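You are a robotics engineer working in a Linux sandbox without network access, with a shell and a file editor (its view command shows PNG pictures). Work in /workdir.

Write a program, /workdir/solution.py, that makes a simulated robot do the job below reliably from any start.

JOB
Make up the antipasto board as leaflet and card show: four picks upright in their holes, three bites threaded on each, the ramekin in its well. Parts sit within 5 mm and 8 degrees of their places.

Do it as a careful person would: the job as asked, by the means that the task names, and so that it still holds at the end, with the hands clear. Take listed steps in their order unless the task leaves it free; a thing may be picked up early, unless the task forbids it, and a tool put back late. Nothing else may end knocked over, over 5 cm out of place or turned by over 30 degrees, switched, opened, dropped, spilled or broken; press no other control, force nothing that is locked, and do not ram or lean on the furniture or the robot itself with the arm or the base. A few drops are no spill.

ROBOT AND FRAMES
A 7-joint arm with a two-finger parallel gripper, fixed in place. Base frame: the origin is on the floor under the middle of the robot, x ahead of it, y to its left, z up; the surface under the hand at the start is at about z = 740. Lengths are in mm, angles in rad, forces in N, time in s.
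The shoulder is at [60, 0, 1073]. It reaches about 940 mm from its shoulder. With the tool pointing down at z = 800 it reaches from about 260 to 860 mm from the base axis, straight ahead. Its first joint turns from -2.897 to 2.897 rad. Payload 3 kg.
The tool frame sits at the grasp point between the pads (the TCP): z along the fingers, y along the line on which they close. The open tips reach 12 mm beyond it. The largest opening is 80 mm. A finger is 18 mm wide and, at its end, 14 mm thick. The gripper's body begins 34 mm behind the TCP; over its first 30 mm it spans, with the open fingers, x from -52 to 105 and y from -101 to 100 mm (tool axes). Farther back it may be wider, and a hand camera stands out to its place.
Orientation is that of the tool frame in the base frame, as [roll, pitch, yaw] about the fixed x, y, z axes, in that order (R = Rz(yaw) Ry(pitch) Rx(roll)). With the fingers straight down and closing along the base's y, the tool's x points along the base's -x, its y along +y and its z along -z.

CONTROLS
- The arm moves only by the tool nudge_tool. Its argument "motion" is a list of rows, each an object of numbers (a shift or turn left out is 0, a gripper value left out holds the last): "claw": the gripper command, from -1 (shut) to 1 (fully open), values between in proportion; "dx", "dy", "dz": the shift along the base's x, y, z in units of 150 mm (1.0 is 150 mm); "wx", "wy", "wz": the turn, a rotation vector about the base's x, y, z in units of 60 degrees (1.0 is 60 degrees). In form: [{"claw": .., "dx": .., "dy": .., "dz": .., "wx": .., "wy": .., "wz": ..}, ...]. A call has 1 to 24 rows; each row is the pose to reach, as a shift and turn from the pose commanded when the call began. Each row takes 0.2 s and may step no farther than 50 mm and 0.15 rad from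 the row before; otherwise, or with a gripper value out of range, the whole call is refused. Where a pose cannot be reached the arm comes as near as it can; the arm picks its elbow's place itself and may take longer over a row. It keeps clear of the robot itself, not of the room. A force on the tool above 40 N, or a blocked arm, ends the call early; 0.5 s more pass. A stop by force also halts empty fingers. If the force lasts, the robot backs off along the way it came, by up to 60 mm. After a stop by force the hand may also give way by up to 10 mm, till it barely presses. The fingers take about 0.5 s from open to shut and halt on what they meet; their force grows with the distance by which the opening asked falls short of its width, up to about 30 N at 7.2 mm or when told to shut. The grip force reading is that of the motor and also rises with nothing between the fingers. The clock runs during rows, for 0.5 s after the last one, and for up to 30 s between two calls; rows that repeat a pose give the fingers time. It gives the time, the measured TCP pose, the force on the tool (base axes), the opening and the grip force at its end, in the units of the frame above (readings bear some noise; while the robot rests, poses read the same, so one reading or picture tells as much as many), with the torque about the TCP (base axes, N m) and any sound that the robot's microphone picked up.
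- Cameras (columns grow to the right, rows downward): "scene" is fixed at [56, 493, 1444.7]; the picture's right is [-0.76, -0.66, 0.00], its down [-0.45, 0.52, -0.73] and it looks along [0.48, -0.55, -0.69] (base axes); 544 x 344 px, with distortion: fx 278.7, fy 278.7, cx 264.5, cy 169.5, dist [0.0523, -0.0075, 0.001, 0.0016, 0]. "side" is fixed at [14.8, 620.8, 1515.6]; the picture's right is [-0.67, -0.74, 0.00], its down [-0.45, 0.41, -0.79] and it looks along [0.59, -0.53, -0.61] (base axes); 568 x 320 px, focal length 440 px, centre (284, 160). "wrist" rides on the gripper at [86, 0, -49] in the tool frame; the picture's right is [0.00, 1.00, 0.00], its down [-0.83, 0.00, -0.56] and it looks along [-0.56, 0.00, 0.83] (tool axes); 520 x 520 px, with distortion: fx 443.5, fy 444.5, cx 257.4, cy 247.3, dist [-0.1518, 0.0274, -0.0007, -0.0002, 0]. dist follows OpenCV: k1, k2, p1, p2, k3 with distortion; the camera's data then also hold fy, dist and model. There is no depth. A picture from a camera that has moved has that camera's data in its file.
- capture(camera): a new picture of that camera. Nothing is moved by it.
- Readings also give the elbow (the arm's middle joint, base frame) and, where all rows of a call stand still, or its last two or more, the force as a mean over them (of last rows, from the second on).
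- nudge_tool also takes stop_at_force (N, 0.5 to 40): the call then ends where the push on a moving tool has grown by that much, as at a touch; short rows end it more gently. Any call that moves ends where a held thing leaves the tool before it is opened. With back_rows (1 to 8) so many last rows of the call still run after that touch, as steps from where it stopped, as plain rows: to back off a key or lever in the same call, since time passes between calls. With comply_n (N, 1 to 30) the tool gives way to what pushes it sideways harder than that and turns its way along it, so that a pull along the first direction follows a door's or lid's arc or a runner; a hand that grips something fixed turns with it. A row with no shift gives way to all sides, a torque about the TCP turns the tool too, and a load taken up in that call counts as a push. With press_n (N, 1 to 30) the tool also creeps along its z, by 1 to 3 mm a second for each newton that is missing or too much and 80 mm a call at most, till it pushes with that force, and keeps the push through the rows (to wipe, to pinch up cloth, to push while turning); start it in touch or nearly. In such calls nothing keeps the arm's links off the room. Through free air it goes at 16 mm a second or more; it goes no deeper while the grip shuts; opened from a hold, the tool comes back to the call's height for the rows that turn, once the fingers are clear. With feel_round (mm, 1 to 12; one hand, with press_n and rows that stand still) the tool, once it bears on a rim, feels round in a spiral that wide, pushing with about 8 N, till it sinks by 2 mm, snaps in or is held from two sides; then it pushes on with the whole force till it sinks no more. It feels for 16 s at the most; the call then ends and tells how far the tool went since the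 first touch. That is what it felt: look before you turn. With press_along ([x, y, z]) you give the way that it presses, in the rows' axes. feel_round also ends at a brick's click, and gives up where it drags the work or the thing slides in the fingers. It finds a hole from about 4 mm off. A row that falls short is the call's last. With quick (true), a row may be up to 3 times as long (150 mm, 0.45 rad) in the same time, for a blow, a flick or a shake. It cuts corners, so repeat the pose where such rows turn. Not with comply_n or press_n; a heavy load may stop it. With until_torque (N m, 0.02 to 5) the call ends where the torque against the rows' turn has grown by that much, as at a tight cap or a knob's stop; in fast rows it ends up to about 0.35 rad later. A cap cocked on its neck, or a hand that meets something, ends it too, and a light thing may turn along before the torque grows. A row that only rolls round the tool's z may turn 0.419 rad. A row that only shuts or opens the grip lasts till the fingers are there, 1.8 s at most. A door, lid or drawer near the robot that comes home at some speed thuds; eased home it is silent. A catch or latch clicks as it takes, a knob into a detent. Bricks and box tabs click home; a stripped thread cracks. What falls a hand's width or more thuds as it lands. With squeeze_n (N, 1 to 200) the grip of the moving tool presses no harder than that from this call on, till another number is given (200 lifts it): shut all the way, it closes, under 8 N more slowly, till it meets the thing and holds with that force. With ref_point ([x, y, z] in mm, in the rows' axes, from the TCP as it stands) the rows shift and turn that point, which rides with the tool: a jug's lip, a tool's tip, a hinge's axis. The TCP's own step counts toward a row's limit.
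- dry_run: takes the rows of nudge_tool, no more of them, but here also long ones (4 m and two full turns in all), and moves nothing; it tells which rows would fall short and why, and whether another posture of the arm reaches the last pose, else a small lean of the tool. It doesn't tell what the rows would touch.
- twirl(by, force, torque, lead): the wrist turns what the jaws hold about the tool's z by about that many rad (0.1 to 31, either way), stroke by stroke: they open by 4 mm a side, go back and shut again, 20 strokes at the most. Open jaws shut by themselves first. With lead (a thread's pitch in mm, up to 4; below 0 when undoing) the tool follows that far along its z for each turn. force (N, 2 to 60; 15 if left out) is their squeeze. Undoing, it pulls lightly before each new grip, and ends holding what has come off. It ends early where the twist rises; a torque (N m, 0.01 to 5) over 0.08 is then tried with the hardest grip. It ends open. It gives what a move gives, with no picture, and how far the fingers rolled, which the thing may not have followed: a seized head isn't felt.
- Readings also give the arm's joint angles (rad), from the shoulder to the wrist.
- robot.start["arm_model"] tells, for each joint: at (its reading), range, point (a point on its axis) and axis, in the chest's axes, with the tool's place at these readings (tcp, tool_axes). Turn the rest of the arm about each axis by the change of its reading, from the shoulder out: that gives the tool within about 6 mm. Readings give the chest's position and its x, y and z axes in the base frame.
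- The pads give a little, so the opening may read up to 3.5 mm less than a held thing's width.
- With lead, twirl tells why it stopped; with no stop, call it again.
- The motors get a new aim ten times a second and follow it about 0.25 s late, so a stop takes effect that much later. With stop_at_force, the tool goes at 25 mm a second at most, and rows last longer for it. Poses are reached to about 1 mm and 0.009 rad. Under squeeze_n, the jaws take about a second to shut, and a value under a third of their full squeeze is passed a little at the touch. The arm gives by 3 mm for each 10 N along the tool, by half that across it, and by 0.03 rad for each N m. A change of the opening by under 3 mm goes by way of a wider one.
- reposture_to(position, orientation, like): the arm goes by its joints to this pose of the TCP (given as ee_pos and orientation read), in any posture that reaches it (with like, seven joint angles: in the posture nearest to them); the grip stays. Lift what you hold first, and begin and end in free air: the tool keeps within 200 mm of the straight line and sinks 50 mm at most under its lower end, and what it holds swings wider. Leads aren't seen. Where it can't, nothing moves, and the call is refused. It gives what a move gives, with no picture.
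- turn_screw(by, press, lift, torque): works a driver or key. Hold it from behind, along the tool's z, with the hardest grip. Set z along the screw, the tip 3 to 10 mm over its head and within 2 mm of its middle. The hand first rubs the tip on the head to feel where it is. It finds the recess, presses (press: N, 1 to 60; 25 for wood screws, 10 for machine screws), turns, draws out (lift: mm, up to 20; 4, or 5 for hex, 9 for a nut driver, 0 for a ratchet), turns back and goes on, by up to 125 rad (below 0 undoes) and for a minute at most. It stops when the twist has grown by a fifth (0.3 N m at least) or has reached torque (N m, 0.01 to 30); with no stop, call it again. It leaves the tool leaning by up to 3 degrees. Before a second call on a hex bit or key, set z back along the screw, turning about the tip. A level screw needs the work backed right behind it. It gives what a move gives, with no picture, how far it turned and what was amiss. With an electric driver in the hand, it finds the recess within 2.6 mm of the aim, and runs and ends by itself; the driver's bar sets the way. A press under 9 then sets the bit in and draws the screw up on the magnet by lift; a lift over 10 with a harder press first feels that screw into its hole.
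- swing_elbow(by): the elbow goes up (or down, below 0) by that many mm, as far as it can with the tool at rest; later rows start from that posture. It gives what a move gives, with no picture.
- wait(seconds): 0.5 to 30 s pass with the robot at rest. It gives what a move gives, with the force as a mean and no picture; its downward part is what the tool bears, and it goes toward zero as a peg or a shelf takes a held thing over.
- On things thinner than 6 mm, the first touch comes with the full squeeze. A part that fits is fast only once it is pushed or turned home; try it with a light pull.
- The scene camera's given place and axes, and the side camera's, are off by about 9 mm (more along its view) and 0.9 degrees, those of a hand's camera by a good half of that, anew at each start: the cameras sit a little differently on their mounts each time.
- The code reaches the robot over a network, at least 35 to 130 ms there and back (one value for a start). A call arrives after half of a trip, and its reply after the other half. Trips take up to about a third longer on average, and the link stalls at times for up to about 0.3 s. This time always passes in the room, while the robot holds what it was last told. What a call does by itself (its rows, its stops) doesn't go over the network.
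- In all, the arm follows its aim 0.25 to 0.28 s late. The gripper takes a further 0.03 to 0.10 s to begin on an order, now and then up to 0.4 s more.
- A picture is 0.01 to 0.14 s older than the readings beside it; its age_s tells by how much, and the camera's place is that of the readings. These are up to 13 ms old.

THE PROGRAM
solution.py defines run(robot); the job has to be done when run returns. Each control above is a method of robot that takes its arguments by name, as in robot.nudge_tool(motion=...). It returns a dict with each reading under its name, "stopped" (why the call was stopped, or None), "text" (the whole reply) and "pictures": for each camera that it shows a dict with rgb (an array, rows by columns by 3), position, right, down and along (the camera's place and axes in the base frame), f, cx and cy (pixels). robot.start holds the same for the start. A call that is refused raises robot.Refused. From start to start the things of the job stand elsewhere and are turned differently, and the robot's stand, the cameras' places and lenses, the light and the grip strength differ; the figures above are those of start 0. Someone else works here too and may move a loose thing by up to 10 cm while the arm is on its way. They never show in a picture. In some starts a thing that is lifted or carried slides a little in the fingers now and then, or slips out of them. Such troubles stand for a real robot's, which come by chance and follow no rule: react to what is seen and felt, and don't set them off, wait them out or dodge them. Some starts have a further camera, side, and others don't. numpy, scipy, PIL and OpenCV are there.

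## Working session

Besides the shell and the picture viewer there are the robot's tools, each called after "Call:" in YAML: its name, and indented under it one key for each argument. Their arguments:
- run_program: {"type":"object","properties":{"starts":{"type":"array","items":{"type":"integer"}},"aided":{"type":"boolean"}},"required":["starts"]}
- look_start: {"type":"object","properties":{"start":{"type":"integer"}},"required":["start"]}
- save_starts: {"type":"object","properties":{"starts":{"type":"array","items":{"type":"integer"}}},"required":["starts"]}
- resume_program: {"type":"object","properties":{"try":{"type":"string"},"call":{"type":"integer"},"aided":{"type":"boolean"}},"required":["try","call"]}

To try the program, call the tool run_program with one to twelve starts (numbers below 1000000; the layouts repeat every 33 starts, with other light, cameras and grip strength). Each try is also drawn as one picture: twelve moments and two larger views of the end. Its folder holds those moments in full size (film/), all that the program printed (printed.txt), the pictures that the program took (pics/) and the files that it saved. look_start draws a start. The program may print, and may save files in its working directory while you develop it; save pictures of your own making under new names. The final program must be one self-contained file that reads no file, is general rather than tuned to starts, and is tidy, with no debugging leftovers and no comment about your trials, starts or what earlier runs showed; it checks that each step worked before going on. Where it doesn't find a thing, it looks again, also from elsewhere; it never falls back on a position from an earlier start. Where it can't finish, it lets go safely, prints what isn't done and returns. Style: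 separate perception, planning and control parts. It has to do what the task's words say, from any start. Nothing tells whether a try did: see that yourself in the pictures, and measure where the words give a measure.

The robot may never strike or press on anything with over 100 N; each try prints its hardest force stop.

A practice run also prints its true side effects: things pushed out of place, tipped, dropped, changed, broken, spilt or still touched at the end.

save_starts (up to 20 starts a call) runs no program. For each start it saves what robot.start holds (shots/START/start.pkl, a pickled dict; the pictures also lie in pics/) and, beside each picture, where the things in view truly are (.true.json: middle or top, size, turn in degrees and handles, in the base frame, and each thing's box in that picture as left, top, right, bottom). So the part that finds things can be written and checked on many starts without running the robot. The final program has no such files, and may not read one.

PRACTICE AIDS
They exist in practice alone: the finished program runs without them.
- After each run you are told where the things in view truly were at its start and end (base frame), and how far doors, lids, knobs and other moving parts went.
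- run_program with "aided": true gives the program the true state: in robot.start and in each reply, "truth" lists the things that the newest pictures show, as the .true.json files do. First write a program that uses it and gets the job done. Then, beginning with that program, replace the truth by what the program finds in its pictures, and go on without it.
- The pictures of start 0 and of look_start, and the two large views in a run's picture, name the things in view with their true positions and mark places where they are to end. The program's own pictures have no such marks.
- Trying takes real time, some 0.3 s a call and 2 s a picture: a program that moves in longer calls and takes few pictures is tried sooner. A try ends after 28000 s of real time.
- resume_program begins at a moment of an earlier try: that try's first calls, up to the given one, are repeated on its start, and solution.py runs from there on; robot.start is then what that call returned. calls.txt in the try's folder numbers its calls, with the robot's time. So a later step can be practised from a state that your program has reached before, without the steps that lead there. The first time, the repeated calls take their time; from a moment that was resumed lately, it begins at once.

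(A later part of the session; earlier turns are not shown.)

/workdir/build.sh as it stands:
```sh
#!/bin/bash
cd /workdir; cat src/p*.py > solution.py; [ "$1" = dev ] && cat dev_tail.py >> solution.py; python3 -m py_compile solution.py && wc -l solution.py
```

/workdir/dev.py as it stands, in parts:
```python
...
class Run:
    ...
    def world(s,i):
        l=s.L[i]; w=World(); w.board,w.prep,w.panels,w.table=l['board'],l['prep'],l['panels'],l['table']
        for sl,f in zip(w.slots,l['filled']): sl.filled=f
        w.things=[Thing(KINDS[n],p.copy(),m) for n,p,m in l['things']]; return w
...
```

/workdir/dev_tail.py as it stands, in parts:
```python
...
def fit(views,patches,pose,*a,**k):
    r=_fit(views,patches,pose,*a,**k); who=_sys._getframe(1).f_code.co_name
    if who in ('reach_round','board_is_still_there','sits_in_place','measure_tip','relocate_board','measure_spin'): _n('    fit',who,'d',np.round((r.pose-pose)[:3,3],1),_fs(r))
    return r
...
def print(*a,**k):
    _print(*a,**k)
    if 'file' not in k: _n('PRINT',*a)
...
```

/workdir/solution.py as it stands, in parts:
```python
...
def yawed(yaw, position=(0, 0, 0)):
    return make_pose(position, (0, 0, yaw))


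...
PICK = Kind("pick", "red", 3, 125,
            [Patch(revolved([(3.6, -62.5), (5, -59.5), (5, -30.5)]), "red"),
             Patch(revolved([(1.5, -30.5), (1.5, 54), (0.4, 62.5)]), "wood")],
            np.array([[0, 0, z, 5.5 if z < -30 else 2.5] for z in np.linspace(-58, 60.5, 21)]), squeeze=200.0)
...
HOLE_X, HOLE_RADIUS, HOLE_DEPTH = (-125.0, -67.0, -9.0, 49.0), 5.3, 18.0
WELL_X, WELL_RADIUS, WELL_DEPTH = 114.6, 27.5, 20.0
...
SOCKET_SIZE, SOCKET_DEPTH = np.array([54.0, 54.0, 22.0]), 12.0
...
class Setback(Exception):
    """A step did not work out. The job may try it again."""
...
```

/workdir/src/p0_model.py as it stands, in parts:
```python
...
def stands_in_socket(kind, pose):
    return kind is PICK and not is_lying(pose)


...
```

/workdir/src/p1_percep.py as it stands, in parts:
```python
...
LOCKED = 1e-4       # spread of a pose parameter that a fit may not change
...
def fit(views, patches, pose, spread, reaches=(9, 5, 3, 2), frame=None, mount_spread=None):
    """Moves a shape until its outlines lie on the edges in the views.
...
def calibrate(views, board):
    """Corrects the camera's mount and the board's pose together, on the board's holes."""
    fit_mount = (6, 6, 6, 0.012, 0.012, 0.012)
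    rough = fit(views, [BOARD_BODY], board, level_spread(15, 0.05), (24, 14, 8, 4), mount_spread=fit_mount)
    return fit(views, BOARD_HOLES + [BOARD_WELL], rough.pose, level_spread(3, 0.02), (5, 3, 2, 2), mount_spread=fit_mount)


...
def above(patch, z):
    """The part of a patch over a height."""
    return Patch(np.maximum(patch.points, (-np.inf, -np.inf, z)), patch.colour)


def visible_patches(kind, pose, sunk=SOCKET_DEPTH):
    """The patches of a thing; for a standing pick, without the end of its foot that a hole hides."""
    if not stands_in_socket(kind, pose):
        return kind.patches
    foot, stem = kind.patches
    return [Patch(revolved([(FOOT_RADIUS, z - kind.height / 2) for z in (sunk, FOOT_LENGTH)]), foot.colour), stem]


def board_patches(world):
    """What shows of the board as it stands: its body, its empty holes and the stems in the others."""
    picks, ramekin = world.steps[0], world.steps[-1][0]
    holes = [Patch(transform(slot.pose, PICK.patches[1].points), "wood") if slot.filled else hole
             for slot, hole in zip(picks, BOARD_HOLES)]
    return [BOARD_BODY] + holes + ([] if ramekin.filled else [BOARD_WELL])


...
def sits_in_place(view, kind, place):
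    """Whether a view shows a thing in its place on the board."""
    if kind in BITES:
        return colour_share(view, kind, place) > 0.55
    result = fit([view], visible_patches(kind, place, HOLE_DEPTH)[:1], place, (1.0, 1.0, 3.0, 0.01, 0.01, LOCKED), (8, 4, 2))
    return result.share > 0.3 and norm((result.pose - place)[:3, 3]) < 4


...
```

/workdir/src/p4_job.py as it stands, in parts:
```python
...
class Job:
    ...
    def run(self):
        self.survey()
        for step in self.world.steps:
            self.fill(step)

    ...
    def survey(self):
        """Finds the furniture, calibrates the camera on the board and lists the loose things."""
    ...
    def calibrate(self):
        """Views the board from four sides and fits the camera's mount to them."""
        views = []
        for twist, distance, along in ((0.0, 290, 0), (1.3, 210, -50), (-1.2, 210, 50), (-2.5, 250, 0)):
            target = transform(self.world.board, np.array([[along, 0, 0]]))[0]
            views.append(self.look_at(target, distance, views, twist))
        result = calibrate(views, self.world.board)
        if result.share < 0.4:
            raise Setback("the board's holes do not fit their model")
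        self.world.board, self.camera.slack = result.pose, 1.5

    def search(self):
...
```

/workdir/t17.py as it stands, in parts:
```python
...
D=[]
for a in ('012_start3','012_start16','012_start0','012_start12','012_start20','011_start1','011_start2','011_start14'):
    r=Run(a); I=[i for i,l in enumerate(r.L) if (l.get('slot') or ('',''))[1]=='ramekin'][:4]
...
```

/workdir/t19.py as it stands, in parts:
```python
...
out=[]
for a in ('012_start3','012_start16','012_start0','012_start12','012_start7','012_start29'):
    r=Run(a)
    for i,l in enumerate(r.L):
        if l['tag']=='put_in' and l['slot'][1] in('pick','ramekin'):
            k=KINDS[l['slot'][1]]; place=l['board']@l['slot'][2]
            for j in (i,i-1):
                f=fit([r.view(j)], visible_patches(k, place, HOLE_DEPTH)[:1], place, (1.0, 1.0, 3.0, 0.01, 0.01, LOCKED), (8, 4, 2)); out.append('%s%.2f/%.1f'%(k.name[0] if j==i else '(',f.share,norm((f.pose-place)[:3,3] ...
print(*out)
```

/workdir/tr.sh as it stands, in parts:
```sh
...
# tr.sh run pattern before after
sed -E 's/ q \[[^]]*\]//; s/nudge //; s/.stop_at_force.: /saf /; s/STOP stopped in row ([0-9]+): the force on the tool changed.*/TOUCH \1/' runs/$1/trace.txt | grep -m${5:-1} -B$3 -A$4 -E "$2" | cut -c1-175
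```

```bash
cd /workdir && python3 - <<'EOF'
p='src/p1_percep.py'; s=open(p).read()
a=s.index('def visible_patches'); b=s.index('def board_patches')
s=s[:a]+'''def visible_patches(kind, pose):
    """The patches of a loose thing; for a standing pick, without the end that its socket hides."""
    sunk = SOCKET_DEPTH - kind.height / 2
    return [above(patch, sunk) for patch in kind.patches] if stands_in_socket(kind, pose) else kind.patches


'''+s[b:]
s=s.replace('''    result = fit([view], visible_patches(kind, place, HOLE_DEPTH)[:1], place, (1.0, 1.0, 3.0, 0.01, 0.01, LOCKED), (8, 4, 2))
    return result.share > 0.3 and''','''    showing = above(kind.patches[0], (HOLE_DEPTH if kind is PICK else WELL_DEPTH) - kind.height / 2)
    result = fit([view], [showing], place, (1.0, 1.0, 2.0, 0.01, 0.01, LOCKED), (8, 4, 2))
    return result.share > 0.4 and''')
open(p,'w').write(s)
p='src/p4_job.py'; s=open(p).read()
s=s.replace('''        self.survey()
        for step''','''        for attempts_left in (2, 1, 0):
            try:
                self.survey()
                break
            except Setback:
                if not attempts_left:
                    raise
        for step''')
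s=s.replace('''        result = calibrate(views, self.world.board)
        if result.share < 0.4:
            raise Setback("the board's holes do not fit their model")
        self.world.board, self.camera.slack = result.pose, 1.5
''','''        mount = self.camera.mount
        for board in (self.world.board, self.world.board @ yawed(np.pi)):
            result = calibrate(views, board)
            if result.share > 0.4:
                self.world.board, self.camera.slack = result.pose, 1.5
                return
            self.camera.mount = mount
        raise Setback("the board's holes do not fit their model")
''')
open(p,'w').write(s)
s=open('dev_tail.py').read()
s=s.replace("if who in ('reach_round',","who=_sys._getframe(2).f_code.co_name if who=='fit_outline' else who\n    if who in ('reach_round',")
open('dev_tail.py','w').write(s)
s=open('t19.py').read(); s=s[:s.index('r=Run')]+s[s.index('out=[]'):].replace('visible_patches(k, place, HOLE_DEPTH)[:1]','[above(k.patches[0],(18 if k is PICK else 20)-k.height/2)]').replace('3.0, 0.01','2.0, 0.01').replace("in('pick','ramekin')","in('ramekin',)").replace("'012_start7','012_start29'","'012_start20','011_start1','011_start2'"); open('t19.py','w').write(s)
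EOF
python3 t19.py; grep -h "^    calibrate" runs/012*/trace.txt | sed -E 's/.*share ([^ ]*).*/\1/' | tr '\n' ' '; ./build.sh dev; python3 - <<'EOF'
import ast,builtins,symtable
src=open('/workdir/solution.py').read(); t=symtable.symtable(src,'s','exec'); G={s.get_name() for s in t.get_symbols() if s.is_assigned() or s.is_imported() or s.is_namespace()}
def w(t):
    for s in t.get_symbols():
        if s.is_global() and s.get_name() not in G and not hasattr(builtins,s.get_name()): print('undefined',t.get_name(),s.get_name())
    for c in t.get_children(): w(c)
w(t)
EOF
grep -n "from_blocks\|from_balls(\|LINK_RADIUS\|\.blocks" src/*.py
```

```text
r0.56/1.6 (0.20/1.8 r0.71/0.6 (0.00/0.2 r0.94/3.7 (0.19/0.9 r0.62/1.9 (0.00/0.0 r0.66/1.2 (0.00/0.0 r0.60/1.0 (0.00/0.0 r0.66/1.1 (0.00/0.0
0.91/591 0.92/636 0.88/626 0.92/665 0.90/685 0.90/619 0.89/668 0.90/631 0.89/638 0.88/656 0.90/673 0.93/632 1819 solution.py
src/p2_plan.py:168:    def boxes_from_balls(self, poses, boxes):
src/p2_plan.py:177:        body = np.min([self.from_solids(transform(poses, BODY_SKIN)), self.boxes_from_balls(poses, HAND_BODY),
src/p2_plan.py:179:        return self.from_solids(transform(poses, skin(fingers, 10))), self.boxes_from_balls(poses, fingers), body
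```

Call:
run_program:
  starts: [8,10,11,13,15,17,18,19,21,22,28,5]
  aided: true

```text
start 8: the program ran to its end; ended at 718 s after 367 calls; force stops 0; side effects: none; picture: runs/013_start8/film.png
truly, at the start (base frame, mm): antipasto board middle [681.0, 91.0, 756.0], turned -115.0 degrees; cocktail pick middle [588.0, 448.0, 812.0], turned -74.0 degrees; cocktail pick middle [599.0, 410.0, 812.0], turned -74.0 degrees; cocktail pick middle [609.0, 371.0, 812.0], turned -74.0 degrees; cocktail pick middle [620.0, 332.0, 812.0], turned -74.0 degrees; olive ramekin middle [766.0, 352.0, 757.0], turned 58.0 degrees; mozzarella ball middle [749.0, -180.0, 762.0], turned 35.0 degrees; cherry tomato middle [665.0, -213.0, 762.0], turned 19.0 degrees; green olive middle [449.0, -23.0, 752.0], turned -174.0 degrees; salami chunk middle [832.0, -266.0, 748.0], turned -120.0 degrees; cheese cube middle [628.0, -299.0, 760.0], turned -132.0 degrees; green olive middle [812.0, -344.0, 752.0], turned 12.0 degrees; mozzarella ball middle [729.0, -240.0, 762.0], turned 39.0 degrees; cherry tomato middle [648.0, -378.0, 752.0], turned -162.0 degrees; green olive middle [487.0, -237.0, 752.0], turned 20.0 degrees; salami chunk middle [587.0, -188.0, 758.0], turned 109.0 degrees
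truly, at the end (base frame, mm): antipasto board middle [681.0, 91.0, 756.0], turned -115.0 degrees; cocktail pick middle [660.0, 47.0, 816.0], turned -15.0 degrees; cocktail pick middle [685.0, 99.0, 816.0], turned 162.0 degrees; cocktail pick middle [709.0, 152.0, 816.0], turned -161.0 degrees; cocktail pick middle [733.0, 204.0, 816.0], turned 152.0 degrees; olive ramekin middle [632.0, -13.0, 771.0], turned -146.0 degrees; mozzarella ball middle [734.0, 204.0, 798.0], turned -5.0 degrees; cherry tomato middle [685.0, 99.0, 823.0], turned 9.0 degrees; green olive middle [734.0, 205.0, 847.0], turned 87.0 degrees; salami chunk middle [660.0, 47.0, 794.0], turned -71.0 degrees; cheese cube middle [660.0, 47.0, 812.0], turned -115.0 degrees; green olive middle [660.0, 47.0, 834.0], turned 107.0 degrees; mozzarella ball middle [685.0, 99.0, 798.0], turned 134.0 degrees; cherry tomato middle [734.0, 204.0, 823.0], turned 144.0 degrees; green olive middle [685.0, 99.0, 847.0], turned 40.0 degrees; salami chunk middle [709.0, 152.0, 794.0], turned 69.0 degrees
The board is made up.

start 10: the program ran to its end; ended at 734 s after 377 calls; force stops 0; side effects: none; picture: runs/013_start10/film.png
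truly, at the start (base frame, mm): antipasto board middle [569.0, 71.0, 756.0], turned 8.0 degrees; cocktail pick middle [507.0, 380.0, 812.0], turned -80.0 degrees; cocktail pick middle [514.0, 341.0, 812.0], turned -80.0 degrees; cocktail pick middle [521.0, 302.0, 812.0], turned -80.0 degrees; cocktail pick middle [529.0, 262.0, 812.0], turned -80.0 degrees; olive ramekin middle [753.0, 289.0, 757.0], turned 62.0 degrees; mozzarella ball middle [852.0, -271.0, 752.0], turned -90.0 degrees; cherry tomato middle [824.0, -169.0, 752.0], turned 13.0 degrees; green olive middle [640.0, -51.0, 752.0], turned 137.0 degrees; salami chunk middle [641.0, -321.0, 758.0], turned 42.0 degrees; cheese cube middle [805.0, -240.0, 750.0], turned -45.0 degrees; green olive middle [520.0, -258.0, 752.0], turned -8.0 degrees; mozzarella ball middle [454.0, -107.0, 752.0], turned -79.0 degrees; cherry tomato middle [746.0, -369.0, 752.0], turned 123.0 degrees; green olive middle [755.0, -142.0, 762.0], turned -80.0 degrees; salami chunk middle [545.0, -78.0, 748.0], turned 154.0 degrees
truly, at the end (base frame, mm): antipasto board middle [569.0, 71.0, 756.0], turned 8.0 degrees; cocktail pick middle [503.0, 61.0, 816.0], turned -18.0 degrees; cocktail pick middle [618.0, 77.0, 816.0], turned -26.0 degrees; cocktail pick middle [445.0, 53.0, 816.0], turned 167.0 degrees; cocktail pick middle [560.0, 69.0, 816.0], turned -18.0 degrees; olive ramekin middle [685.0, 86.0, 771.0], turned -42.0 degrees; mozzarella ball middle [560.0, 69.0, 798.0], turned 53.0 degrees; cherry tomato middle [561.0, 69.0, 823.0], turned -38.0 degrees; green olive middle [502.0, 61.0, 834.0], turned 84.0 degrees; salami chunk middle [617.0, 77.0, 794.0], turned 79.0 degrees; cheese cube middle [617.0, 78.0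, 812.0], turned 8.0 degrees; green olive middle [618.0, 77.0, 834.0], turned -30.0 degrees; mozzarella ball middle [446.0, 53.0, 798.0], turned -57.0 degrees; cherry tomato middle [446.0, 53.0, 823.0], turned 55.0 degrees; green olive middle [561.0, 69.0, 847.0], turned 16.0 degrees; salami chunk middle [503.0, 61.0, 794.0], turned 132.0 degrees
The board is made up.

start 11: the program ran to its end; ended at 722 s after 370 calls; force stops 0; side effects: none; picture: runs/013_start11/film.png
truly, at the start (base frame, mm): antipasto board middle [574.0, 127.0, 756.0], turned -6.0 degrees; cocktail pick middle [687.0, 456.0, 812.0], turned -75.0 degrees; cocktail pick middle [698.0, 417.0, 812.0], turned -75.0 degrees; cocktail pick middle [709.0, 379.0, 812.0], turned -75.0 degrees; cocktail pick middle [719.0, 340.0, 812.0], turned -75.0 degrees; olive ramekin middle [489.0, 347.0, 757.0], turned -136.0 degrees; mozzarella ball middle [753.0, -297.0, 752.0], turned 160.0 degrees; cherry tomato middle [599.0, -313.0, 752.0], turned -4.0 degrees; green olive middle [419.0, -201.0, 752.0], turned -68.0 degrees; salami chunk middle [681.0, -87.0, 758.0], turned 43.0 degrees; cheese cube middle [474.0, -127.0, 750.0], turned 174.0 degrees; green olive middle [760.0, -232.0, 752.0], turned 134.0 degrees; mozzarella ball middle [755.0, -173.0, 752.0], turned 100.0 degrees; cherry tomato middle [628.0, -94.0, 762.0], turned 81.0 degrees; green olive middle [465.0, -310.0, 752.0], turned 4.0 degrees; salami chunk middle [601.0, -262.0, 758.0], turned -117.0 degrees
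truly, at the end (base frame, mm): antipasto board middle [574.0, 127.0, 756.0], turned -6.0 degrees; cocktail pick middle [623.0, 122.0, 816.0], turned -178.0 degrees; cocktail pick middle [565.0, 127.0, 816.0], turned -167.0 degrees; cocktail pick middle [508.0, 132.0, 816.0], turned -170.0 degrees; cocktail pick middle [450.0, 139.0, 816.0], turned -167.0 degrees; olive ramekin middle [688.0, 115.0, 771.0], turned 133.0 degrees; mozzarella ball middle [565.0, 127.0, 798.0], turned 140.0 degrees; cherry tomato middle [450.0, 138.0, 823.0], turned 126.0 degrees; green olive middle [508.0, 133.0, 834.0], turned -75.0 degrees; salami chunk middle [622.0, 122.0, 794.0], turned 66.0 degrees; cheese cube middle [507.0, 132.0, 812.0], turned 174.0 degrees; green olive middle [566.0, 127.0, 847.0], turned 174.0 degrees; mozzarella ball middle [450.0, 139.0, 798.0], turned -11.0 degrees; cherry tomato middle [564.0, 127.0, 823.0], turned 45.0 degrees; green olive middle [623.0, 121.0, 834.0], turned 86.0 degrees; salami chunk middle [508.0, 133.0, 794.0], turned -167.0 degrees
salami on pick 4: the fingers shut to 0.0 mm, which is not a salami
The board is made up.

start 13: the program ran to its end; ended at 712 s after 373 calls; force stops 0; side effects: none; picture: runs/013_start13/film.png
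truly, at the start (base frame, mm): antipasto board middle [602.0, 71.0, 756.0], turned -177.0 degrees; cocktail pick middle [683.0, 361.0, 812.0], turned -99.0 degrees; cocktail pick middle [677.0, 321.0, 812.0], turned -99.0 degrees; cocktail pick middle [670.0, 282.0, 812.0], turned -99.0 degrees; cocktail pick middle [664.0, 242.0, 812.0], turned -99.0 degrees; olive ramekin middle [446.0, 277.0, 757.0], turned 95.0 degrees; mozzarella ball middle [664.0, -49.0, 752.0], turned 56.0 degrees; cherry tomato middle [707.0, -266.0, 762.0], turned -49.0 degrees; green olive middle [608.0, -300.0, 762.0], turned 52.0 degrees; salami chunk middle [652.0, -373.0, 748.0], turned -100.0 degrees; cheese cube middle [734.0, -197.0, 760.0], turned -105.0 degrees; green olive middle [817.0, -190.0, 752.0], turned -134.0 degrees; mozzarella ball middle [838.0, -103.0, 752.0], turned 60.0 degrees; cherry tomato middle [500.0, -248.0, 752.0], turned -39.0 degrees; green olive middle [465.0, -106.0, 752.0], turned 73.0 degrees; salami chunk middle [763.0, -101.0, 758.0], turned -43.0 degrees
truly, at the end (base frame, mm): antipasto board middle [602.0, 71.0, 756.0], turned -177.0 degrees; cocktail pick middle [553.0, 69.0, 816.0], turned 158.0 degrees; cocktail pick middle [610.0, 72.0, 816.0], turned 157.0 degrees; cocktail pick middle [726.0, 77.0, 816.0], turned -149.0 degrees; cocktail pick middle [668.0, 75.0, 816.0], turned -22.0 degrees; olive ramekin middle [486.0, 66.0, 771.0], turned -129.0 degrees; mozzarella ball middle [727.0, 77.0, 798.0], turned -74.0 degrees; cherry tomato middle [611.0, 72.0, 823.0], turned -92.0 degrees; green olive middle [669.0, 75.0, 834.0], turned -36.0 degrees; salami chunk middle [553.0, 69.0, 794.0], turned -142.0 degrees; cheese cube middle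 [668.0, 74.0, 812.0], turned -176.0 degrees; green olive middle [611.0, 71.0, 847.0], turned -177.0 degrees; mozzarella ball middle [611.0, 72.0, 798.0], turned 33.0 degrees; cherry tomato middle [726.0, 77.0, 823.0], turned -45.0 degrees; green olive middle [727.0, 78.0, 847.0], turned -14.0 degrees; salami chunk middle [669.0, 75.0, 794.0], turned -102.0 degrees
olive on pick 1: the olive has moved
The board is made up.

start 15: the program ran to its end; ended at 734 s after 363 calls; force stops 0; side effects: none; picture: runs/013_start15/film.png
truly, at the start (base frame, mm): antipasto board middle [484.0, 34.0, 756.0], turned -17.0 degrees; cocktail pick middle [535.0, 303.0, 812.0], turned -88.0 degrees; cocktail pick middle [537.0, 263.0, 812.0], turned -88.0 degrees; cocktail pick middle [539.0, 223.0, 812.0], turned -88.0 degrees; cocktail pick middle [540.0, 183.0, 812.0], turned -88.0 degrees; olive ramekin middle [508.0, 499.0, 757.0], turned -27.0 degrees; mozzarella ball middle [642.0, -466.0, 752.0], turned 125.0 degrees; cherry tomato middle [600.0, -335.0, 762.0], turned -60.0 degrees; green olive middle [655.0, -124.0, 752.0], turned -155.0 degrees; salami chunk middle [567.0, -412.0, 748.0], turned 139.0 degrees; cheese cube middle [706.0, -105.0, 750.0], turned -177.0 degrees; green olive middle [547.0, -217.0, 762.0], turned -173.0 degrees; mozzarella ball middle [758.0, -239.0, 752.0], turned 126.0 degrees; cherry tomato middle [350.0, -300.0, 752.0], turned 154.0 degrees; green olive middle [713.0, 23.0, 752.0], turned -107.0 degrees; salami chunk middle [675.0, -352.0, 758.0], turned -3.0 degrees
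truly, at the end (base frame, mm): antipasto board middle [484.0, 34.0, 756.0], turned -17.0 degrees; cocktail pick middle [531.0, 19.0, 816.0], turned -41.0 degrees; cocktail pick middle [475.0, 36.0, 816.0], turned -29.0 degrees; cocktail pick middle [420.0, 53.0, 816.0], turned -172.0 degrees; cocktail pick middle [364.0, 71.0, 816.0], turned -56.0 degrees; olive ramekin middle [594.0, -2.0, 771.0], turned -168.0 degrees; mozzarella ball middle [475.0, 37.0, 798.0], turned 77.0 degrees; cherry tomato middle [365.0, 71.0, 823.0], turned 58.0 degrees; green olive middle [530.0, 19.0, 834.0], turned -68.0 degrees; salami chunk middle [530.0, 20.0, 794.0], turned 77.0 degrees; cheese cube middle [419.0, 53.0, 812.0], turned 73.0 degrees; green olive middle [475.0, 36.0, 847.0], turned 132.0 degrees; mozzarella ball middle [364.0, 71.0, 798.0], turned -116.0 degrees; cherry tomato middle [475.0, 36.0, 823.0], turned -179.0 degrees; green olive middle [419.0, 54.0, 834.0], turned -49.0 degrees; salami chunk middle [419.0, 54.0, 794.0], turned -35.0 degrees
The board is made up.

start 17: the program ran to its end; ended at 923 s after 520 calls; force stops 0; side effects: none; picture: runs/013_start17/film.png
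truly, at the start (base frame, mm): antipasto board middle [706.0, 151.0, 756.0], turned -91.0 degrees; cocktail pick middle [697.0, 502.0, 812.0], turned -64.0 degrees; cocktail pick middle [714.0, 466.0, 812.0], turned -64.0 degrees; cocktail pick middle [732.0, 430.0, 812.0], turned -64.0 degrees; cocktail pick middle [750.0, 394.0, 812.0], turned -64.0 degrees; olive ramekin middle [444.0, 363.0, 757.0], turned 15.0 degrees; mozzarella ball middle [861.0, -315.0, 752.0], turned -41.0 degrees; cherry tomato middle [711.0, -49.0, 762.0], turned -25.0 degrees; green olive middle [759.0, -350.0, 752.0], turned 49.0 degrees; salami chunk middle [814.0, 186.0, 748.0], turned -130.0 degrees; cheese cube middle [854.0, -180.0, 750.0], turned -160.0 degrees; green olive middle [564.0, 7.0, 752.0], turned 130.0 degrees; mozzarella ball middle [780.0, -237.0, 762.0], turned -91.0 degrees; cherry tomato middle [725.0, -185.0, 762.0], turned -172.0 degrees; green olive middle [598.0, -330.0, 752.0], turned -51.0 degrees; salami chunk middle [482.0, 45.0, 748.0], turned -66.0 degrees
truly, at the end (base frame, mm): antipasto board middle [706.0, 152.0, 756.0], turned -91.0 degrees; cocktail pick middle [706.0, 161.0, 816.0], turned -48.0 degrees; cocktail pick middle [705.0, 103.0, 816.0], turned -141.0 degrees; cocktail pick middle [707.0, 277.0, 816.0], turned -129.0 degrees; cocktail pick middle [706.0, 219.0, 816.0], turned -10.0 degrees; olive ramekin middle [705.0, 36.0, 771.0], turned -112.0 degrees; mozzarella ball middle [707.0, 277.0, 798.0], turned -116.0 degrees; cherry tomato middle [708.0, 278.0, 823.0], turned -115.0 degrees; green olive middle [706.0, 161.0, 847.0], turned 13.0 degrees; salami chunk middle [706.0, 104.0, 794.0], turned 171.0 degrees; cheese cube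 middle [705.0, 103.0, 812.0], turned -90.0 degrees; green olive middle [706.0, 103.0, 834.0], turned 85.0 degrees; mozzarella ball middle [706.0, 160.0, 798.0], turned -180.0 degrees; cherry tomato middle [706.0, 161.0, 823.0], turned 164.0 degrees; green olive middle [707.0, 219.0, 834.0], turned -102.0 degrees; salami chunk middle [706.0, 219.0, 794.0], turned -156.0 degrees
pick 3: the pick would not go in
tomato on pick 1: the arm was stopped on its way (stopped in row 18: the held thing left the tool; the commanded pose is now the measured one)
The board is made up.

start 18: the program ran to its end; ended at 778 s after 403 calls; force stops 0; side effects: none; picture: runs/013_start18/film.png
truly, at the start (base frame, mm): antipasto board middle [515.0, 232.0, 756.0], turned 8.0 degrees; cocktail pick middle [553.0, 470.0, 812.0], turned -66.0 degrees; cocktail pick middle [570.0, 433.0, 812.0], turned -66.0 degrees; cocktail pick middle [586.0, 397.0, 812.0], turned -66.0 degrees; cocktail pick middle [602.0, 360.0, 812.0], turned -66.0 degrees; olive ramekin middle [704.0, 418.0, 757.0], turned 135.0 degrees; mozzarella ball middle [704.0, -334.0, 752.0], turned -126.0 degrees; cherry tomato middle [420.0, -53.0, 752.0], turned 90.0 degrees; green olive middle [755.0, -272.0, 752.0], turned -145.0 degrees; salami chunk middle [645.0, 29.0, 748.0], turned 79.0 degrees; cheese cube middle [586.0, -105.0, 760.0], turned -4.0 degrees; green olive middle [670.0, -116.0, 762.0], turned 69.0 degrees; mozzarella ball middle [393.0, -229.0, 752.0], turned -148.0 degrees; cherry tomato middle [548.0, 18.0, 752.0], turned -139.0 degrees; green olive middle [696.0, 93.0, 752.0], turned -59.0 degrees; salami chunk middle [717.0, 165.0, 748.0], turned 178.0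 degrees
truly, at the end (base frame, mm): antipasto board middle [515.0, 232.0, 756.0], turned 8.0 degrees; cocktail pick middle [563.0, 238.0, 816.0], turned -2.0 degrees; cocktail pick middle [506.0, 230.0, 816.0], turned -3.0 degrees; cocktail pick middle [449.0, 223.0, 816.0], turned -164.0 degrees; cocktail pick middle [391.0, 215.0, 816.0], turned -28.0 degrees; olive ramekin middle [629.0, 247.0, 771.0], turned 35.0 degrees; mozzarella ball middle [506.0, 230.0, 798.0], turned -163.0 degrees; cherry tomato middle [390.0, 215.0, 823.0], turned 111.0 degrees; green olive middle [506.0, 230.0, 847.0], turned -94.0 degrees; salami chunk middle [449.0, 223.0, 794.0], turned 115.0 degrees; cheese cube middle [448.0, 223.0, 812.0], turned 7.0 degrees; green olive middle [391.0, 216.0, 847.0], turned 61.0 degrees; mozzarella ball middle [390.0, 215.0, 798.0], turned -96.0 degrees; cherry tomato middle [507.0, 230.0, 823.0], turned -148.0 degrees; green olive middle [563.0, 238.0, 834.0], turned 38.0 degrees; salami chunk middle [564.0, 237.0, 794.0], turned -116.0 degrees
cheese on pick 4: the cheese has moved
The board is made up.

start 19: the program ran to its end; ended at 742 s after 370 calls; force stops 0; side effects: none; picture: runs/013_start19/film.png
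truly, at the start (base frame, mm): antipasto board middle [604.0, 111.0, 756.0], turned 84.0 degrees; cocktail pick middle [682.0, 489.0, 812.0], turned -98.0 degrees; cocktail pick middle [677.0, 450.0, 812.0], turned -98.0 degrees; cocktail pick middle [671.0, 410.0, 812.0], turned -98.0 degrees; cocktail pick middle [666.0, 370.0, 812.0], turned -98.0 degrees; olive ramekin middle [540.0, 393.0, 757.0], turned 56.0 degrees; mozzarella ball middle [710.0, -364.0, 752.0], turned -81.0 degrees; cherry tomato middle [741.0, 166.0, 752.0], turned 18.0 degrees; green olive middle [403.0, -263.0, 752.0], turned -162.0 degrees; salami chunk middle [477.0, -69.0, 748.0], turned 118.0 degrees; cheese cube middle [833.0, -362.0, 750.0], turned -131.0 degrees; green olive middle [583.0, -94.0, 762.0], turned -43.0 degrees; mozzarella ball middle [613.0, -209.0, 762.0], turned 111.0 degrees; cherry tomato middle [828.0, -284.0, 752.0], turned 5.0 degrees; green olive middle [509.0, -213.0, 752.0], turned -172.0 degrees; salami chunk middle [817.0, -226.0, 748.0], turned 86.0 degrees
truly, at the end (base frame, mm): antipasto board middle [604.0, 111.0, 756.0], turned 84.0 degrees; cocktail pick middle [609.0, 160.0, 816.0], turned 158.0 degrees; cocktail pick middle [603.0, 102.0, 816.0], turned 166.0 degrees; cocktail pick middle [597.0, 45.0, 816.0], turned 149.0 degrees; cocktail pick middle [592.0, -13.0, 816.0], turned 148.0 degrees; olive ramekin middle [615.0, 225.0, 771.0], turned -40.0 degrees; mozzarella ball middle [603.0, 102.0, 798.0], turned -132.0 degrees; cherry tomato middle [604.0, 102.0, 823.0], turned -33.0 degrees; green olive middle [592.0, -13.0, 847.0], turned -138.0 degrees; salami chunk middle [598.0, 45.0, 794.0], turned 143.0 degrees; cheese cube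 middle [609.0, 160.0, 812.0], turned 85.0 degrees; green olive middle [603.0, 102.0, 847.0], turned 116.0 degrees; mozzarella ball middle [592.0, -14.0, 798.0], turned -149.0 degrees; cherry tomato middle [592.0, -13.0, 823.0], turned 104.0 degrees; green olive middle [598.0, 45.0, 834.0], turned 168.0 degrees; salami chunk middle [609.0, 160.0, 794.0], turned 109.0 degrees
The board is made up.

start 21: the program ran to its end; ended at 780 s after 385 calls; force stops 0; side effects: none; picture: runs/013_start21/film.png
truly, at the start (base frame, mm): antipasto board middle [593.0, 150.0, 756.0], turned -90.0 degrees; cocktail pick middle [550.0, 488.0, 812.0], turned -93.0 degrees; cocktail pick middle [548.0, 448.0, 812.0], turned -93.0 degrees; cocktail pick middle [546.0, 408.0, 812.0], turned -93.0 degrees; cocktail pick middle [545.0, 369.0, 812.0], turned -93.0 degrees; olive ramekin middle [434.0, 197.0, 757.0], turned -69.0 degrees; mozzarella ball middle [452.0, -86.0, 752.0], turned -75.0 degrees; cherry tomato middle [696.0, -368.0, 752.0], turned -34.0 degrees; green olive middle [787.0, -216.0, 752.0], turned -175.0 degrees; salami chunk middle [557.0, -288.0, 754.0], turned -67.0 degrees; cheese cube middle [646.0, -99.0, 760.0], turned 3.0 degrees; green olive middle [560.0, -94.0, 762.0], turned 47.0 degrees; mozzarella ball middle [703.0, 171.0, 752.0], turned 99.0 degrees; cherry tomato middle [816.0, -61.0, 752.0], turned -59.0 degrees; green olive middle [458.0, -23.0, 752.0], turned -151.0 degrees; salami chunk middle [448.0, -168.0, 748.0], turned 75.0 degrees
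truly, at the end (base frame, mm): antipasto board middle [593.0, 150.0, 756.0], turned -90.0 degrees; cocktail pick middle [593.0, 101.0, 816.0], turned 154.0 degrees; cocktail pick middle [593.0, 159.0, 816.0], turned 171.0 degrees; cocktail pick middle [593.0, 217.0, 816.0], turned 170.0 degrees; cocktail pick middle [593.0, 275.0, 816.0], turned -172.0 degrees; olive ramekin middle [594.0, 35.0, 771.0], turned -132.0 degrees; mozzarella ball middle [593.0, 275.0, 798.0], turned 107.0 degrees; cherry tomato middle [594.0, 274.0, 823.0], turned -19.0 degrees; green olive middle [594.0, 101.0, 834.0], turned -174.0 degrees; salami chunk middle [593.0, 101.0, 794.0], turned -172.0 degrees; cheese cube middle [593.0, 217.0, 812.0], turned -90.0 degrees; green olive middle [593.0, 217.0, 834.0], turned 33.0 degrees; mozzarella ball middle [593.0, 159.0, 798.0], turned 114.0 degrees; cherry tomato middle [594.0, 159.0, 823.0], turned -166.0 degrees; green olive middle [593.0, 275.0, 847.0], turned 1.0 degrees; salami chunk middle [592.0, 218.0, 794.0], turned 120.0 degrees
tomato on pick 3: the arm was stopped on its way (stopped in row 8: the held thing left the tool; the commanded pose is now the measured one)
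The board is made up.

start 22: the program ran to its end; ended at 744 s after 395 calls; force stops 0; side effects: none; picture: runs/013_start22/film.png
truly, at the start (base frame, mm): antipasto board middle [554.0, 263.0, 756.0], turned 94.0 degrees; cocktail pick middle [499.0, 585.0, 812.0], turned -110.0 degrees; cocktail pick middle [485.0, 547.0, 812.0], turned -110.0 degrees; cocktail pick middle [471.0, 510.0, 812.0], turned -110.0 degrees; cocktail pick middle [457.0, 472.0, 812.0], turned -110.0 degrees; olive ramekin middle [630.0, 504.0, 757.0], turned 170.0 degrees; mozzarella ball middle [612.0, -93.0, 762.0], turned 118.0 degrees; cherry tomato middle [689.0, 303.0, 752.0], turned -113.0 degrees; green olive middle [687.0, 150.0, 752.0], turned -96.0 degrees; salami chunk middle [470.0, -15.0, 748.0], turned -29.0 degrees; cheese cube middle [831.0, 21.0, 750.0], turned -175.0 degrees; green olive middle [711.0, 95.0, 752.0], turned 154.0 degrees; mozzarella ball middle [577.0, -150.0, 762.0], turned 89.0 degrees; cherry tomato middle [711.0, 201.0, 752.0], turned -175.0 degrees; green olive middle [566.0, -237.0, 752.0], turned 56.0 degrees; salami chunk middle [728.0, -148.0, 754.0], turned -52.0 degrees
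truly, at the end (base frame, mm): antipasto board middle [554.0, 263.0, 756.0], turned 94.0 degrees; cocktail pick middle [551.0, 312.0, 816.0], turned 144.0 degrees; cocktail pick middle [555.0, 254.0, 816.0], turned -171.0 degrees; cocktail pick middle [559.0, 196.0, 816.0], turned 165.0 degrees; cocktail pick middle [563.0, 138.0, 816.0], turned -134.0 degrees; olive ramekin middle [547.0, 377.0, 771.0], turned 75.0 degrees; mozzarella ball middle [563.0, 138.0, 798.0], turned 151.0 degrees; cherry tomato middle [555.0, 253.0, 823.0], turned -121.0 degrees; green olive middle [560.0, 196.0, 834.0], turned 148.0 degrees; salami chunk middle [559.0, 196.0, 794.0], turned -85.0 degrees; cheese cube middle [550.0, 311.0, 812.0], turned 4.0 degrees; green olive middle [556.0, 254.0, 847.0], turned -127.0 degrees; mozzarella ball middle [555.0, 254.0, 798.0], turned 162.0 degrees; cherry tomato middle [564.0, 138.0, 823.0], turned -169.0 degrees; green olive middle [564.0, 138.0, 847.0], turned 44.0 degrees; salami chunk middle [551.0, 311.0, 794.0], turned 59.0 degrees
mozzarella on pick 1: the fingers shut to 0.0 mm, which is not a mozzarella
The board is made up.

start 28: the program ran to its end; ended at 799 s after 385 calls; force stops 0; side effects: none; picture: runs/013_start28/film.png
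truly, at the start (base frame, mm): antipasto board middle [548.0, 101.0, 756.0], turned 38.0 degrees; cocktail pick middle [638.0, 426.0, 812.0], turned -115.0 degrees; cocktail pick middle [621.0, 390.0, 812.0], turned -115.0 degrees; cocktail pick middle [604.0, 354.0, 812.0], turned -115.0 degrees; cocktail pick middle [587.0, 317.0, 812.0], turned -115.0 degrees; olive ramekin middle [680.0, 512.0, 757.0], turned -104.0 degrees; mozzarella ball middle [656.0, -155.0, 762.0], turned -155.0 degrees; cherry tomato middle [713.0, -176.0, 762.0], turned 119.0 degrees; green olive middle [770.0, -264.0, 752.0], turned -124.0 degrees; salami chunk middle [425.0, -99.0, 748.0], turned -172.0 degrees; cheese cube middle [508.0, -121.0, 750.0], turned -180.0 degrees; green olive middle [644.0, -214.0, 762.0], turned 102.0 degrees; mozzarella ball middle [860.0, -92.0, 752.0], turned 50.0 degrees; cherry tomato middle [607.0, -297.0, 762.0], turned 36.0 degrees; green olive middle [538.0, -313.0, 762.0], turned 146.0 degrees; salami chunk middle [683.0, -301.0, 758.0], turned 69.0 degrees
truly, at the end (base frame, mm): antipasto board middle [548.0, 101.0, 756.0], turned 38.0 degrees; cocktail pick middle [586.0, 131.0, 816.0], turned -62.0 degrees; cocktail pick middle [496.0, 59.0, 816.0], turned -152.0 degrees; cocktail pick middle [541.0, 95.0, 816.0], turned -59.0 degrees; cocktail pick middle [451.0, 23.0, 816.0], turned 74.0 degrees; olive ramekin middle [639.0, 172.0, 771.0], turned 79.0 degrees; mozzarella ball middle [450.0, 23.0, 798.0], turned -72.0 degrees; cherry tomato middle [451.0, 22.0, 823.0], turned -142.0 degrees; green olive middle [541.0, 95.0, 847.0], turned -132.0 degrees; salami chunk middle [496.0, 59.0, 794.0], turned 136.0 degrees; cheese cube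 middle [495.0, 59.0, 812.0], turned -52.0 degrees; green olive middle [450.0, 22.0, 847.0], turned 35.0 degrees; mozzarella ball middle [541.0, 95.0, 798.0], turned -106.0 degrees; cherry tomato middle [541.0, 95.0, 823.0], turned 74.0 degrees; green olive middle [587.0, 131.0, 834.0], turned -101.0 degrees; salami chunk middle [586.0, 130.0, 794.0], turned 32.0 degrees
The board is made up.

start 5: the program ran to its end; ended at 769 s after 398 calls; force stops 0; side effects: none; picture: runs/013_start5/film.png
truly, at the start (base frame, mm): antipasto board middle [545.0, 75.0, 756.0], turned 155.0 degrees; cocktail pick middle [498.0, 459.0, 812.0], turned -112.0 degrees; cocktail pick middle [483.0, 422.0, 812.0], turned -112.0 degrees; cocktail pick middle [468.0, 385.0, 812.0], turned -112.0 degrees; cocktail pick middle [453.0, 348.0, 812.0], turned -112.0 degrees; olive ramekin middle [677.0, 417.0, 757.0], turned -93.0 degrees; mozzarella ball middle [761.0, -324.0, 752.0], turned 131.0 degrees; cherry tomato middle [762.0, -180.0, 752.0], turned -96.0 degrees; green olive middle [612.0, -187.0, 762.0], turned -161.0 degrees; salami chunk middle [562.0, -389.0, 748.0], turned -122.0 degrees; cheese cube middle [493.0, -231.0, 750.0], turned 5.0 degrees; green olive middle [694.0, -309.0, 762.0], turned 46.0 degrees; mozzarella ball middle [696.0, -258.0, 762.0], turned 132.0 degrees; cherry tomato middle [689.0, -118.0, 762.0], turned -60.0 degrees; green olive middle [378.0, -136.0, 752.0], turned -72.0 degrees; salami chunk middle [634.0, -417.0, 748.0], turned -76.0 degrees
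truly, at the end (base frame, mm): antipasto board middle [545.0, 75.0, 756.0], turned 155.0 degrees; cocktail pick middle [553.0, 71.0, 816.0], turned -91.0 degrees; cocktail pick middle [500.0, 97.0, 816.0], turned -155.0 degrees; cocktail pick middle [605.0, 47.0, 816.0], turned -59.0 degrees; cocktail pick middle [658.0, 22.0, 816.0], turned 52.0 degrees; olive ramekin middle [441.0, 125.0, 771.0], turned 33.0 degrees; mozzarella ball middle [553.0, 71.0, 798.0], turned 135.0 degrees; cherry tomato middle [659.0, 22.0, 823.0], turned -106.0 degrees; green olive middle [605.0, 47.0, 834.0], turned -67.0 degrees; salami chunk middle [606.0, 46.0, 794.0], turned -12.0 degrees; cheese cube middle [605.0, 47.0, 812.0], turned -25.0 degrees; green olive middle [553.0, 72.0, 847.0], turned 6.0 degrees; mozzarella ball middle [658.0, 22.0, 798.0], turned 16.0 degrees; cherry tomato middle [553.0, 72.0, 823.0], turned -86.0 degrees; green olive middle [501.0, 97.0, 834.0], turned -112.0 degrees; salami chunk middle [500.0, 97.0, 794.0], turned 63.0 degrees
pick 3: the arm was stopped on its way (stopped in row 18: the held thing left the tool; the commanded pose is now the measured one)
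The board is made up.
```

```bash
cd /workdir && n=$(grep -n -m1 "would not go in" runs/013_start17/trace.txt | cut -d: -f1); s=$(head -$n runs/013_start17/trace.txt | grep -n "^    measure pick" | tail -1 | cut -d: -f1); sed -n "${s},$((s+34))p" runs/013_start17/trace.txt | sed -E 's/nudge //; s/.stop_at_force.: /saf /; s/STOP stopped in row ([0-9]+): the force on the tool changed.*/TOUCH \1/; s/<put_in//' | cut -c1-160; echo; sed -n "${s},${n}p" runs/013_start17/trace.txt | grep -E "TOUCH|force on the tool" | sed -E 's/.*insert<put_in //; s/ op.* F/ F/; s/ q .*//' | tr '\n' ';'
```

```text
    measure pick [714.3 465.9 812.8] tilt 0 share 0.83/209
62 t133 5  go<reach_round<pick_up [715.1, 465.3, 901.3] op 16.4 F [0.0, 0.4, -0.4] q [0.5, 1.0, 0.1, 0.9, 0.0, 1.1, -1.0]  
63 pic 23 reach_round<pick_up 
    fit reach_round d [ 0.5 -0.1  0. ] [714.8 465.8 812.8] tilt 0 share 0.93/127
64 t134 2  reach_round<pick_up [714.8, 465.8, 886.9] op 16.4 F [0.1, 0.7, -0.2] q [0.5, 1.0, 0.1, 0.9, 0.0, 1.1, -1.0]  
65 t136 9 {saf 4.0} reach_round<pick_up [713.7, 465.2, 850.7] op 16.4 F [0.2, 0.2, 0.5] q [0.5, 1.1, 0.1, 0.9, 0.0, 1.0, -1.0]  
66 t138 2 {'squeeze_n': 200.0} pick_up [713.7, 465.2, 851.1] op 2.2 F [-0.6, -0.4, 0.5] q [0.5, 1.1, 0.1, 0.9, 0.0, 1.0, -1.0]  
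67 pic 24 pick_up TRUE held [ 4.5 -0.4 37.8] tilt 0
    measure_held pick was [ 4.7  0.  37.6] now [ 4.8 -0.2 37.6] turn [ 0.4 -0.  -0.1] share 0.75/138
68 t140 7  pick_up [713.8, 465.0, 895.4] op 2.2 F [-0.1, 0.4, -0.2] q [0.5, 1.0, 0.1, 0.9, 0.0, 1.1, -1.0]  
69 t145 24  go<hover [704.3, 162.1, 1006.2] op 2.2 F [1.2, 0.2, 0.6] q [0.4, 0.3, -0.2, 1.8, 0.1, 0.8, -0.1]  
70 t146 3  go<hover [704.0, 159.5, 1006.2] op 2.2 F [0.2, -0.1, 0.3] q [0.4, 0.3, -0.2, 1.8, 0.1, 0.8, -0.1]  
71 pic 25 hover TRUE held [ 4.3 -0.2 38. ] tilt 1
    measure_held pick was [ 4.8 -0.2 37.6] now [ 5.3 -0.3 37. ] turn [ 0.1  0.7 -0. ] share 0.65/139
    fit board_is_still_there d [0.4 0.1 0. ] [706.3 151.2 772. ] tilt 0 share 0.76/385
72 t149 9  insert [704.9, 159.6, 877.8] op 2.2 F [-0.8, 0.8, 0.1] q [0.4, 0.5, -0.2, 1.9, 0.2, 0.6, -0.1]  
73 t151 18 {saf 4.0} insert [705.5, 160.1, 871.9] op 2.2 F [-0.6, -0.2, 0.9] q [0.4, 0.6, -0.2, 1.9, 0.2, 0.6, -0.1] TOUCH 7
74 t152 2  insert [705.2, 160.1, 877.9] op 2.2 F [0.4, 0.2, 0.5] q [0.4, 0.5, -0.2, 1.9, 0.2, 0.6, -0.1]  
75 pic 26 insert TRUE held [ 4.9  0.3 38.6] tilt 1
    measure_held pick was [ 5.3 -0.3 37. ] now [ 5.1 -0.3 37.1] turn [-0.  -0.4  0. ] share 0.64/138
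76 t153 2  insert [705.4, 159.8, 877.0] op 2.2 F [0.0, 0.1, 0.6] q [0.4, 0.5, -0.2, 1.9, 0.2, 0.6, -0.1]  
77 t155 18 {saf 4.0} insert [705.2, 159.6, 871.4] op 2.2 F [0.1, -0.7, 0.0] q [0.4, 0.6, -0.2, 1.9, 0.2, 0.6, -0.1] TOUCH 8
78 t156 2  insert [705.0, 159.4, 877.3] op 2.2 F [0.0, 0.4, 0.2] q [0.4, 0.5, -0.2, 1.9, 0.2, 0.6, -0.1]  
79 pic 27 insert TRUE held [ 4.7 -0.1 38. ] tilt 1
    measure_held pick was [ 5.  -0.3 36.6] now [ 5.3 -0.3 36.7] turn [-0.   0.1  0. ] share 0.63/137
80 t157 2  insert [705.1, 159.4, 877.3] op 2.2 F [0.2, 0.0, 1.0] q [0.4, 0.5, -0.2, 1.9, 0.2, 0.6, -0.1]  
81 t159 18 {saf 4.0} insert [705.9, 159.4, 870.0] op 2.1 F [0.2, 0.7, 0.9] q [0.4, 0.6, -0.2, 1.9, 0.2, 0.6, -0.1] TOUCH 8
82 t161 13 {saf 9.0} insert [706.2, 159.4, 870.0] op 2.1 F [0.9, -0.1, 1.3] q [0.4, 0.6, -0.2, 1.9, 0.2, 0.6, -0.1] TOUCH 5
83 t162 2  insert [705.4, 159.9, 876.0] op 2.1 F [0.4, -0.2, 0.0] q [0.4, 0.5, -0.2, 1.9, 0.2, 0.6, -0.1]  
84 pic 28 insert TRUE held [ 7.6 -0.5 53.5] tilt 0
    measure_held pick was [ 5.3 -0.3 36.7] now [ 6.8 -0.4 36.9] turn [ 0.2  1.7 -0. ] share 0.41/141
85 t163 2  insert [706.2, 159.7, 877.7] op 2.1 F [0.0, 0.5, -1.6] q [0.4, 0.5, -0.2, 1.9, 0.2, 0.5, -0.1]  
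86 t165 18 {saf 4.0} insert [707.6, 160.0, 870.0] op 2.1 F [-1.0, -0.6, 0.2] q [0.4, 0.6, -0.2, 1.9, 0.2, 0.5, -0.2] TOUCH 9
87 t167 12 {saf 9.0} insert [708.0, 160.0, 869.9] op 2.1 F [0.3, -0.7, 1.0] q [0.4, 0.6, -0.2, 1.9, 0.2, 0.5, -0.2] TOUCH 6
88 t168 2  insert [707.0, 159.6, 876.0] op 2.1 F [0.2, -0.8, -0.5] q [0.4, 0.5, -0.2, 1.9, 0.2, 0.5, -0.2]  

[705.5, 160.1, 871.9] F [-0.6, -0.2, 0.9];[705.2, 159.6, 871.4] F [0.1, -0.7, 0.0];[705.9, 159.4, 870.0] F [0.2, 0.7, 0.9];[706.2, 159.4, 870.0] F [0.9, -0.1, 1.3];[707.6, 160.0, 870.0] F [-1.0, -0.6, 0.2];[708.0, 160.0, 869.9] F [0.3, -0.7, 1.0];[706.6, 159.7, 869.8] F [-0.6, -1.2, 0.3];[706.6, 160.6, 870.1] F [-0.8, -1.1, 0.7];[708.3, 161.0, 870.1] F [0.2, -0.8, 0.4];[708.1, 160.9, 870.0] F [0.6, 0.0, 0.8];[707.1, 159.7, 869.6] F [-0.8, -0.9, 1.6];[708.1, 159.5, 869.9] F [0.9, 0.5, 1.5];[707.0, 160.7, 869.9] F [0.5, -1.2, 0.6];[707.3, 160.7, 869.9] F [0.9, -0.6, 1.7];[707.8, 159.3, 870.0] F [0.0, -0.8, 0.7];[709.1, 159.4, 870.0] F [1.2, -1.5, 0.5];[710.0, 160.6, 869.9] F [0.0, -0.2, 1.0];[710.8, 160.4, 869.6] F [1.0, -0.4, 1.3];[706.0, 160.4, 869.6] F [0.6, -1.3, 1.3];[706.7, 160.4, 869.8] F [1.0, -1.4, 1.1];[709.2, 161.6, 869.7] F [0.9, -2.7, 0.5];[710.0, 161.2, 869.6] F [-0.1, -0.9, 1.1];[706.7, 158.1, 869.8] F [1.0, -0.1, 0.6];[707.4, 158.6, 869.7] F [0.9, -1.2, 1.0];[707.8, 161.1, 869.7] F [1.1, -2.4, 0.6];[708.4, 161.7, 869.4] F [1.1, -1.5, -0.2];[709.1, 158.7, 869.8] F [0.4, -2.0, 1.6];[710.2, 158.6, 869.7] F [0.0, -1.1, 0.2];[711.6, 160.5, 869.8] F [-0.4, 0.1, 0.0];[711.9, 160.8, 869.5] F [-0.4, 0.0, 2.1];[706.0, 160.4, 869.4] F [0.3, -2.2, 0.3];[706.3, 160.3, 869.4] F [0.9, -1.4, -0.2];[711.3, 162.3, 870.0] F [2.1, -2.1, -1.0];[711.5, 162.7, 869.6] F [0.7, -3.4, -0.5];[707.6, 158.3, 869.6] F [0.9, -1.0, 0.2];[708.8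, 157.9, 869.4] F [1.1, -0.6, 0.0];[708.3, 162.0, 869.6] F [1.0, -3.0, 0.9];[708.5, 162.0, 869.8] F [1.1, -2.0, 0.2];[711.0, 158.9, 869.4] F [-0.3, -1.3, 1.4];[711.3, 158.4, 869.3] F [-0.4, -0.5, 0.7];
```

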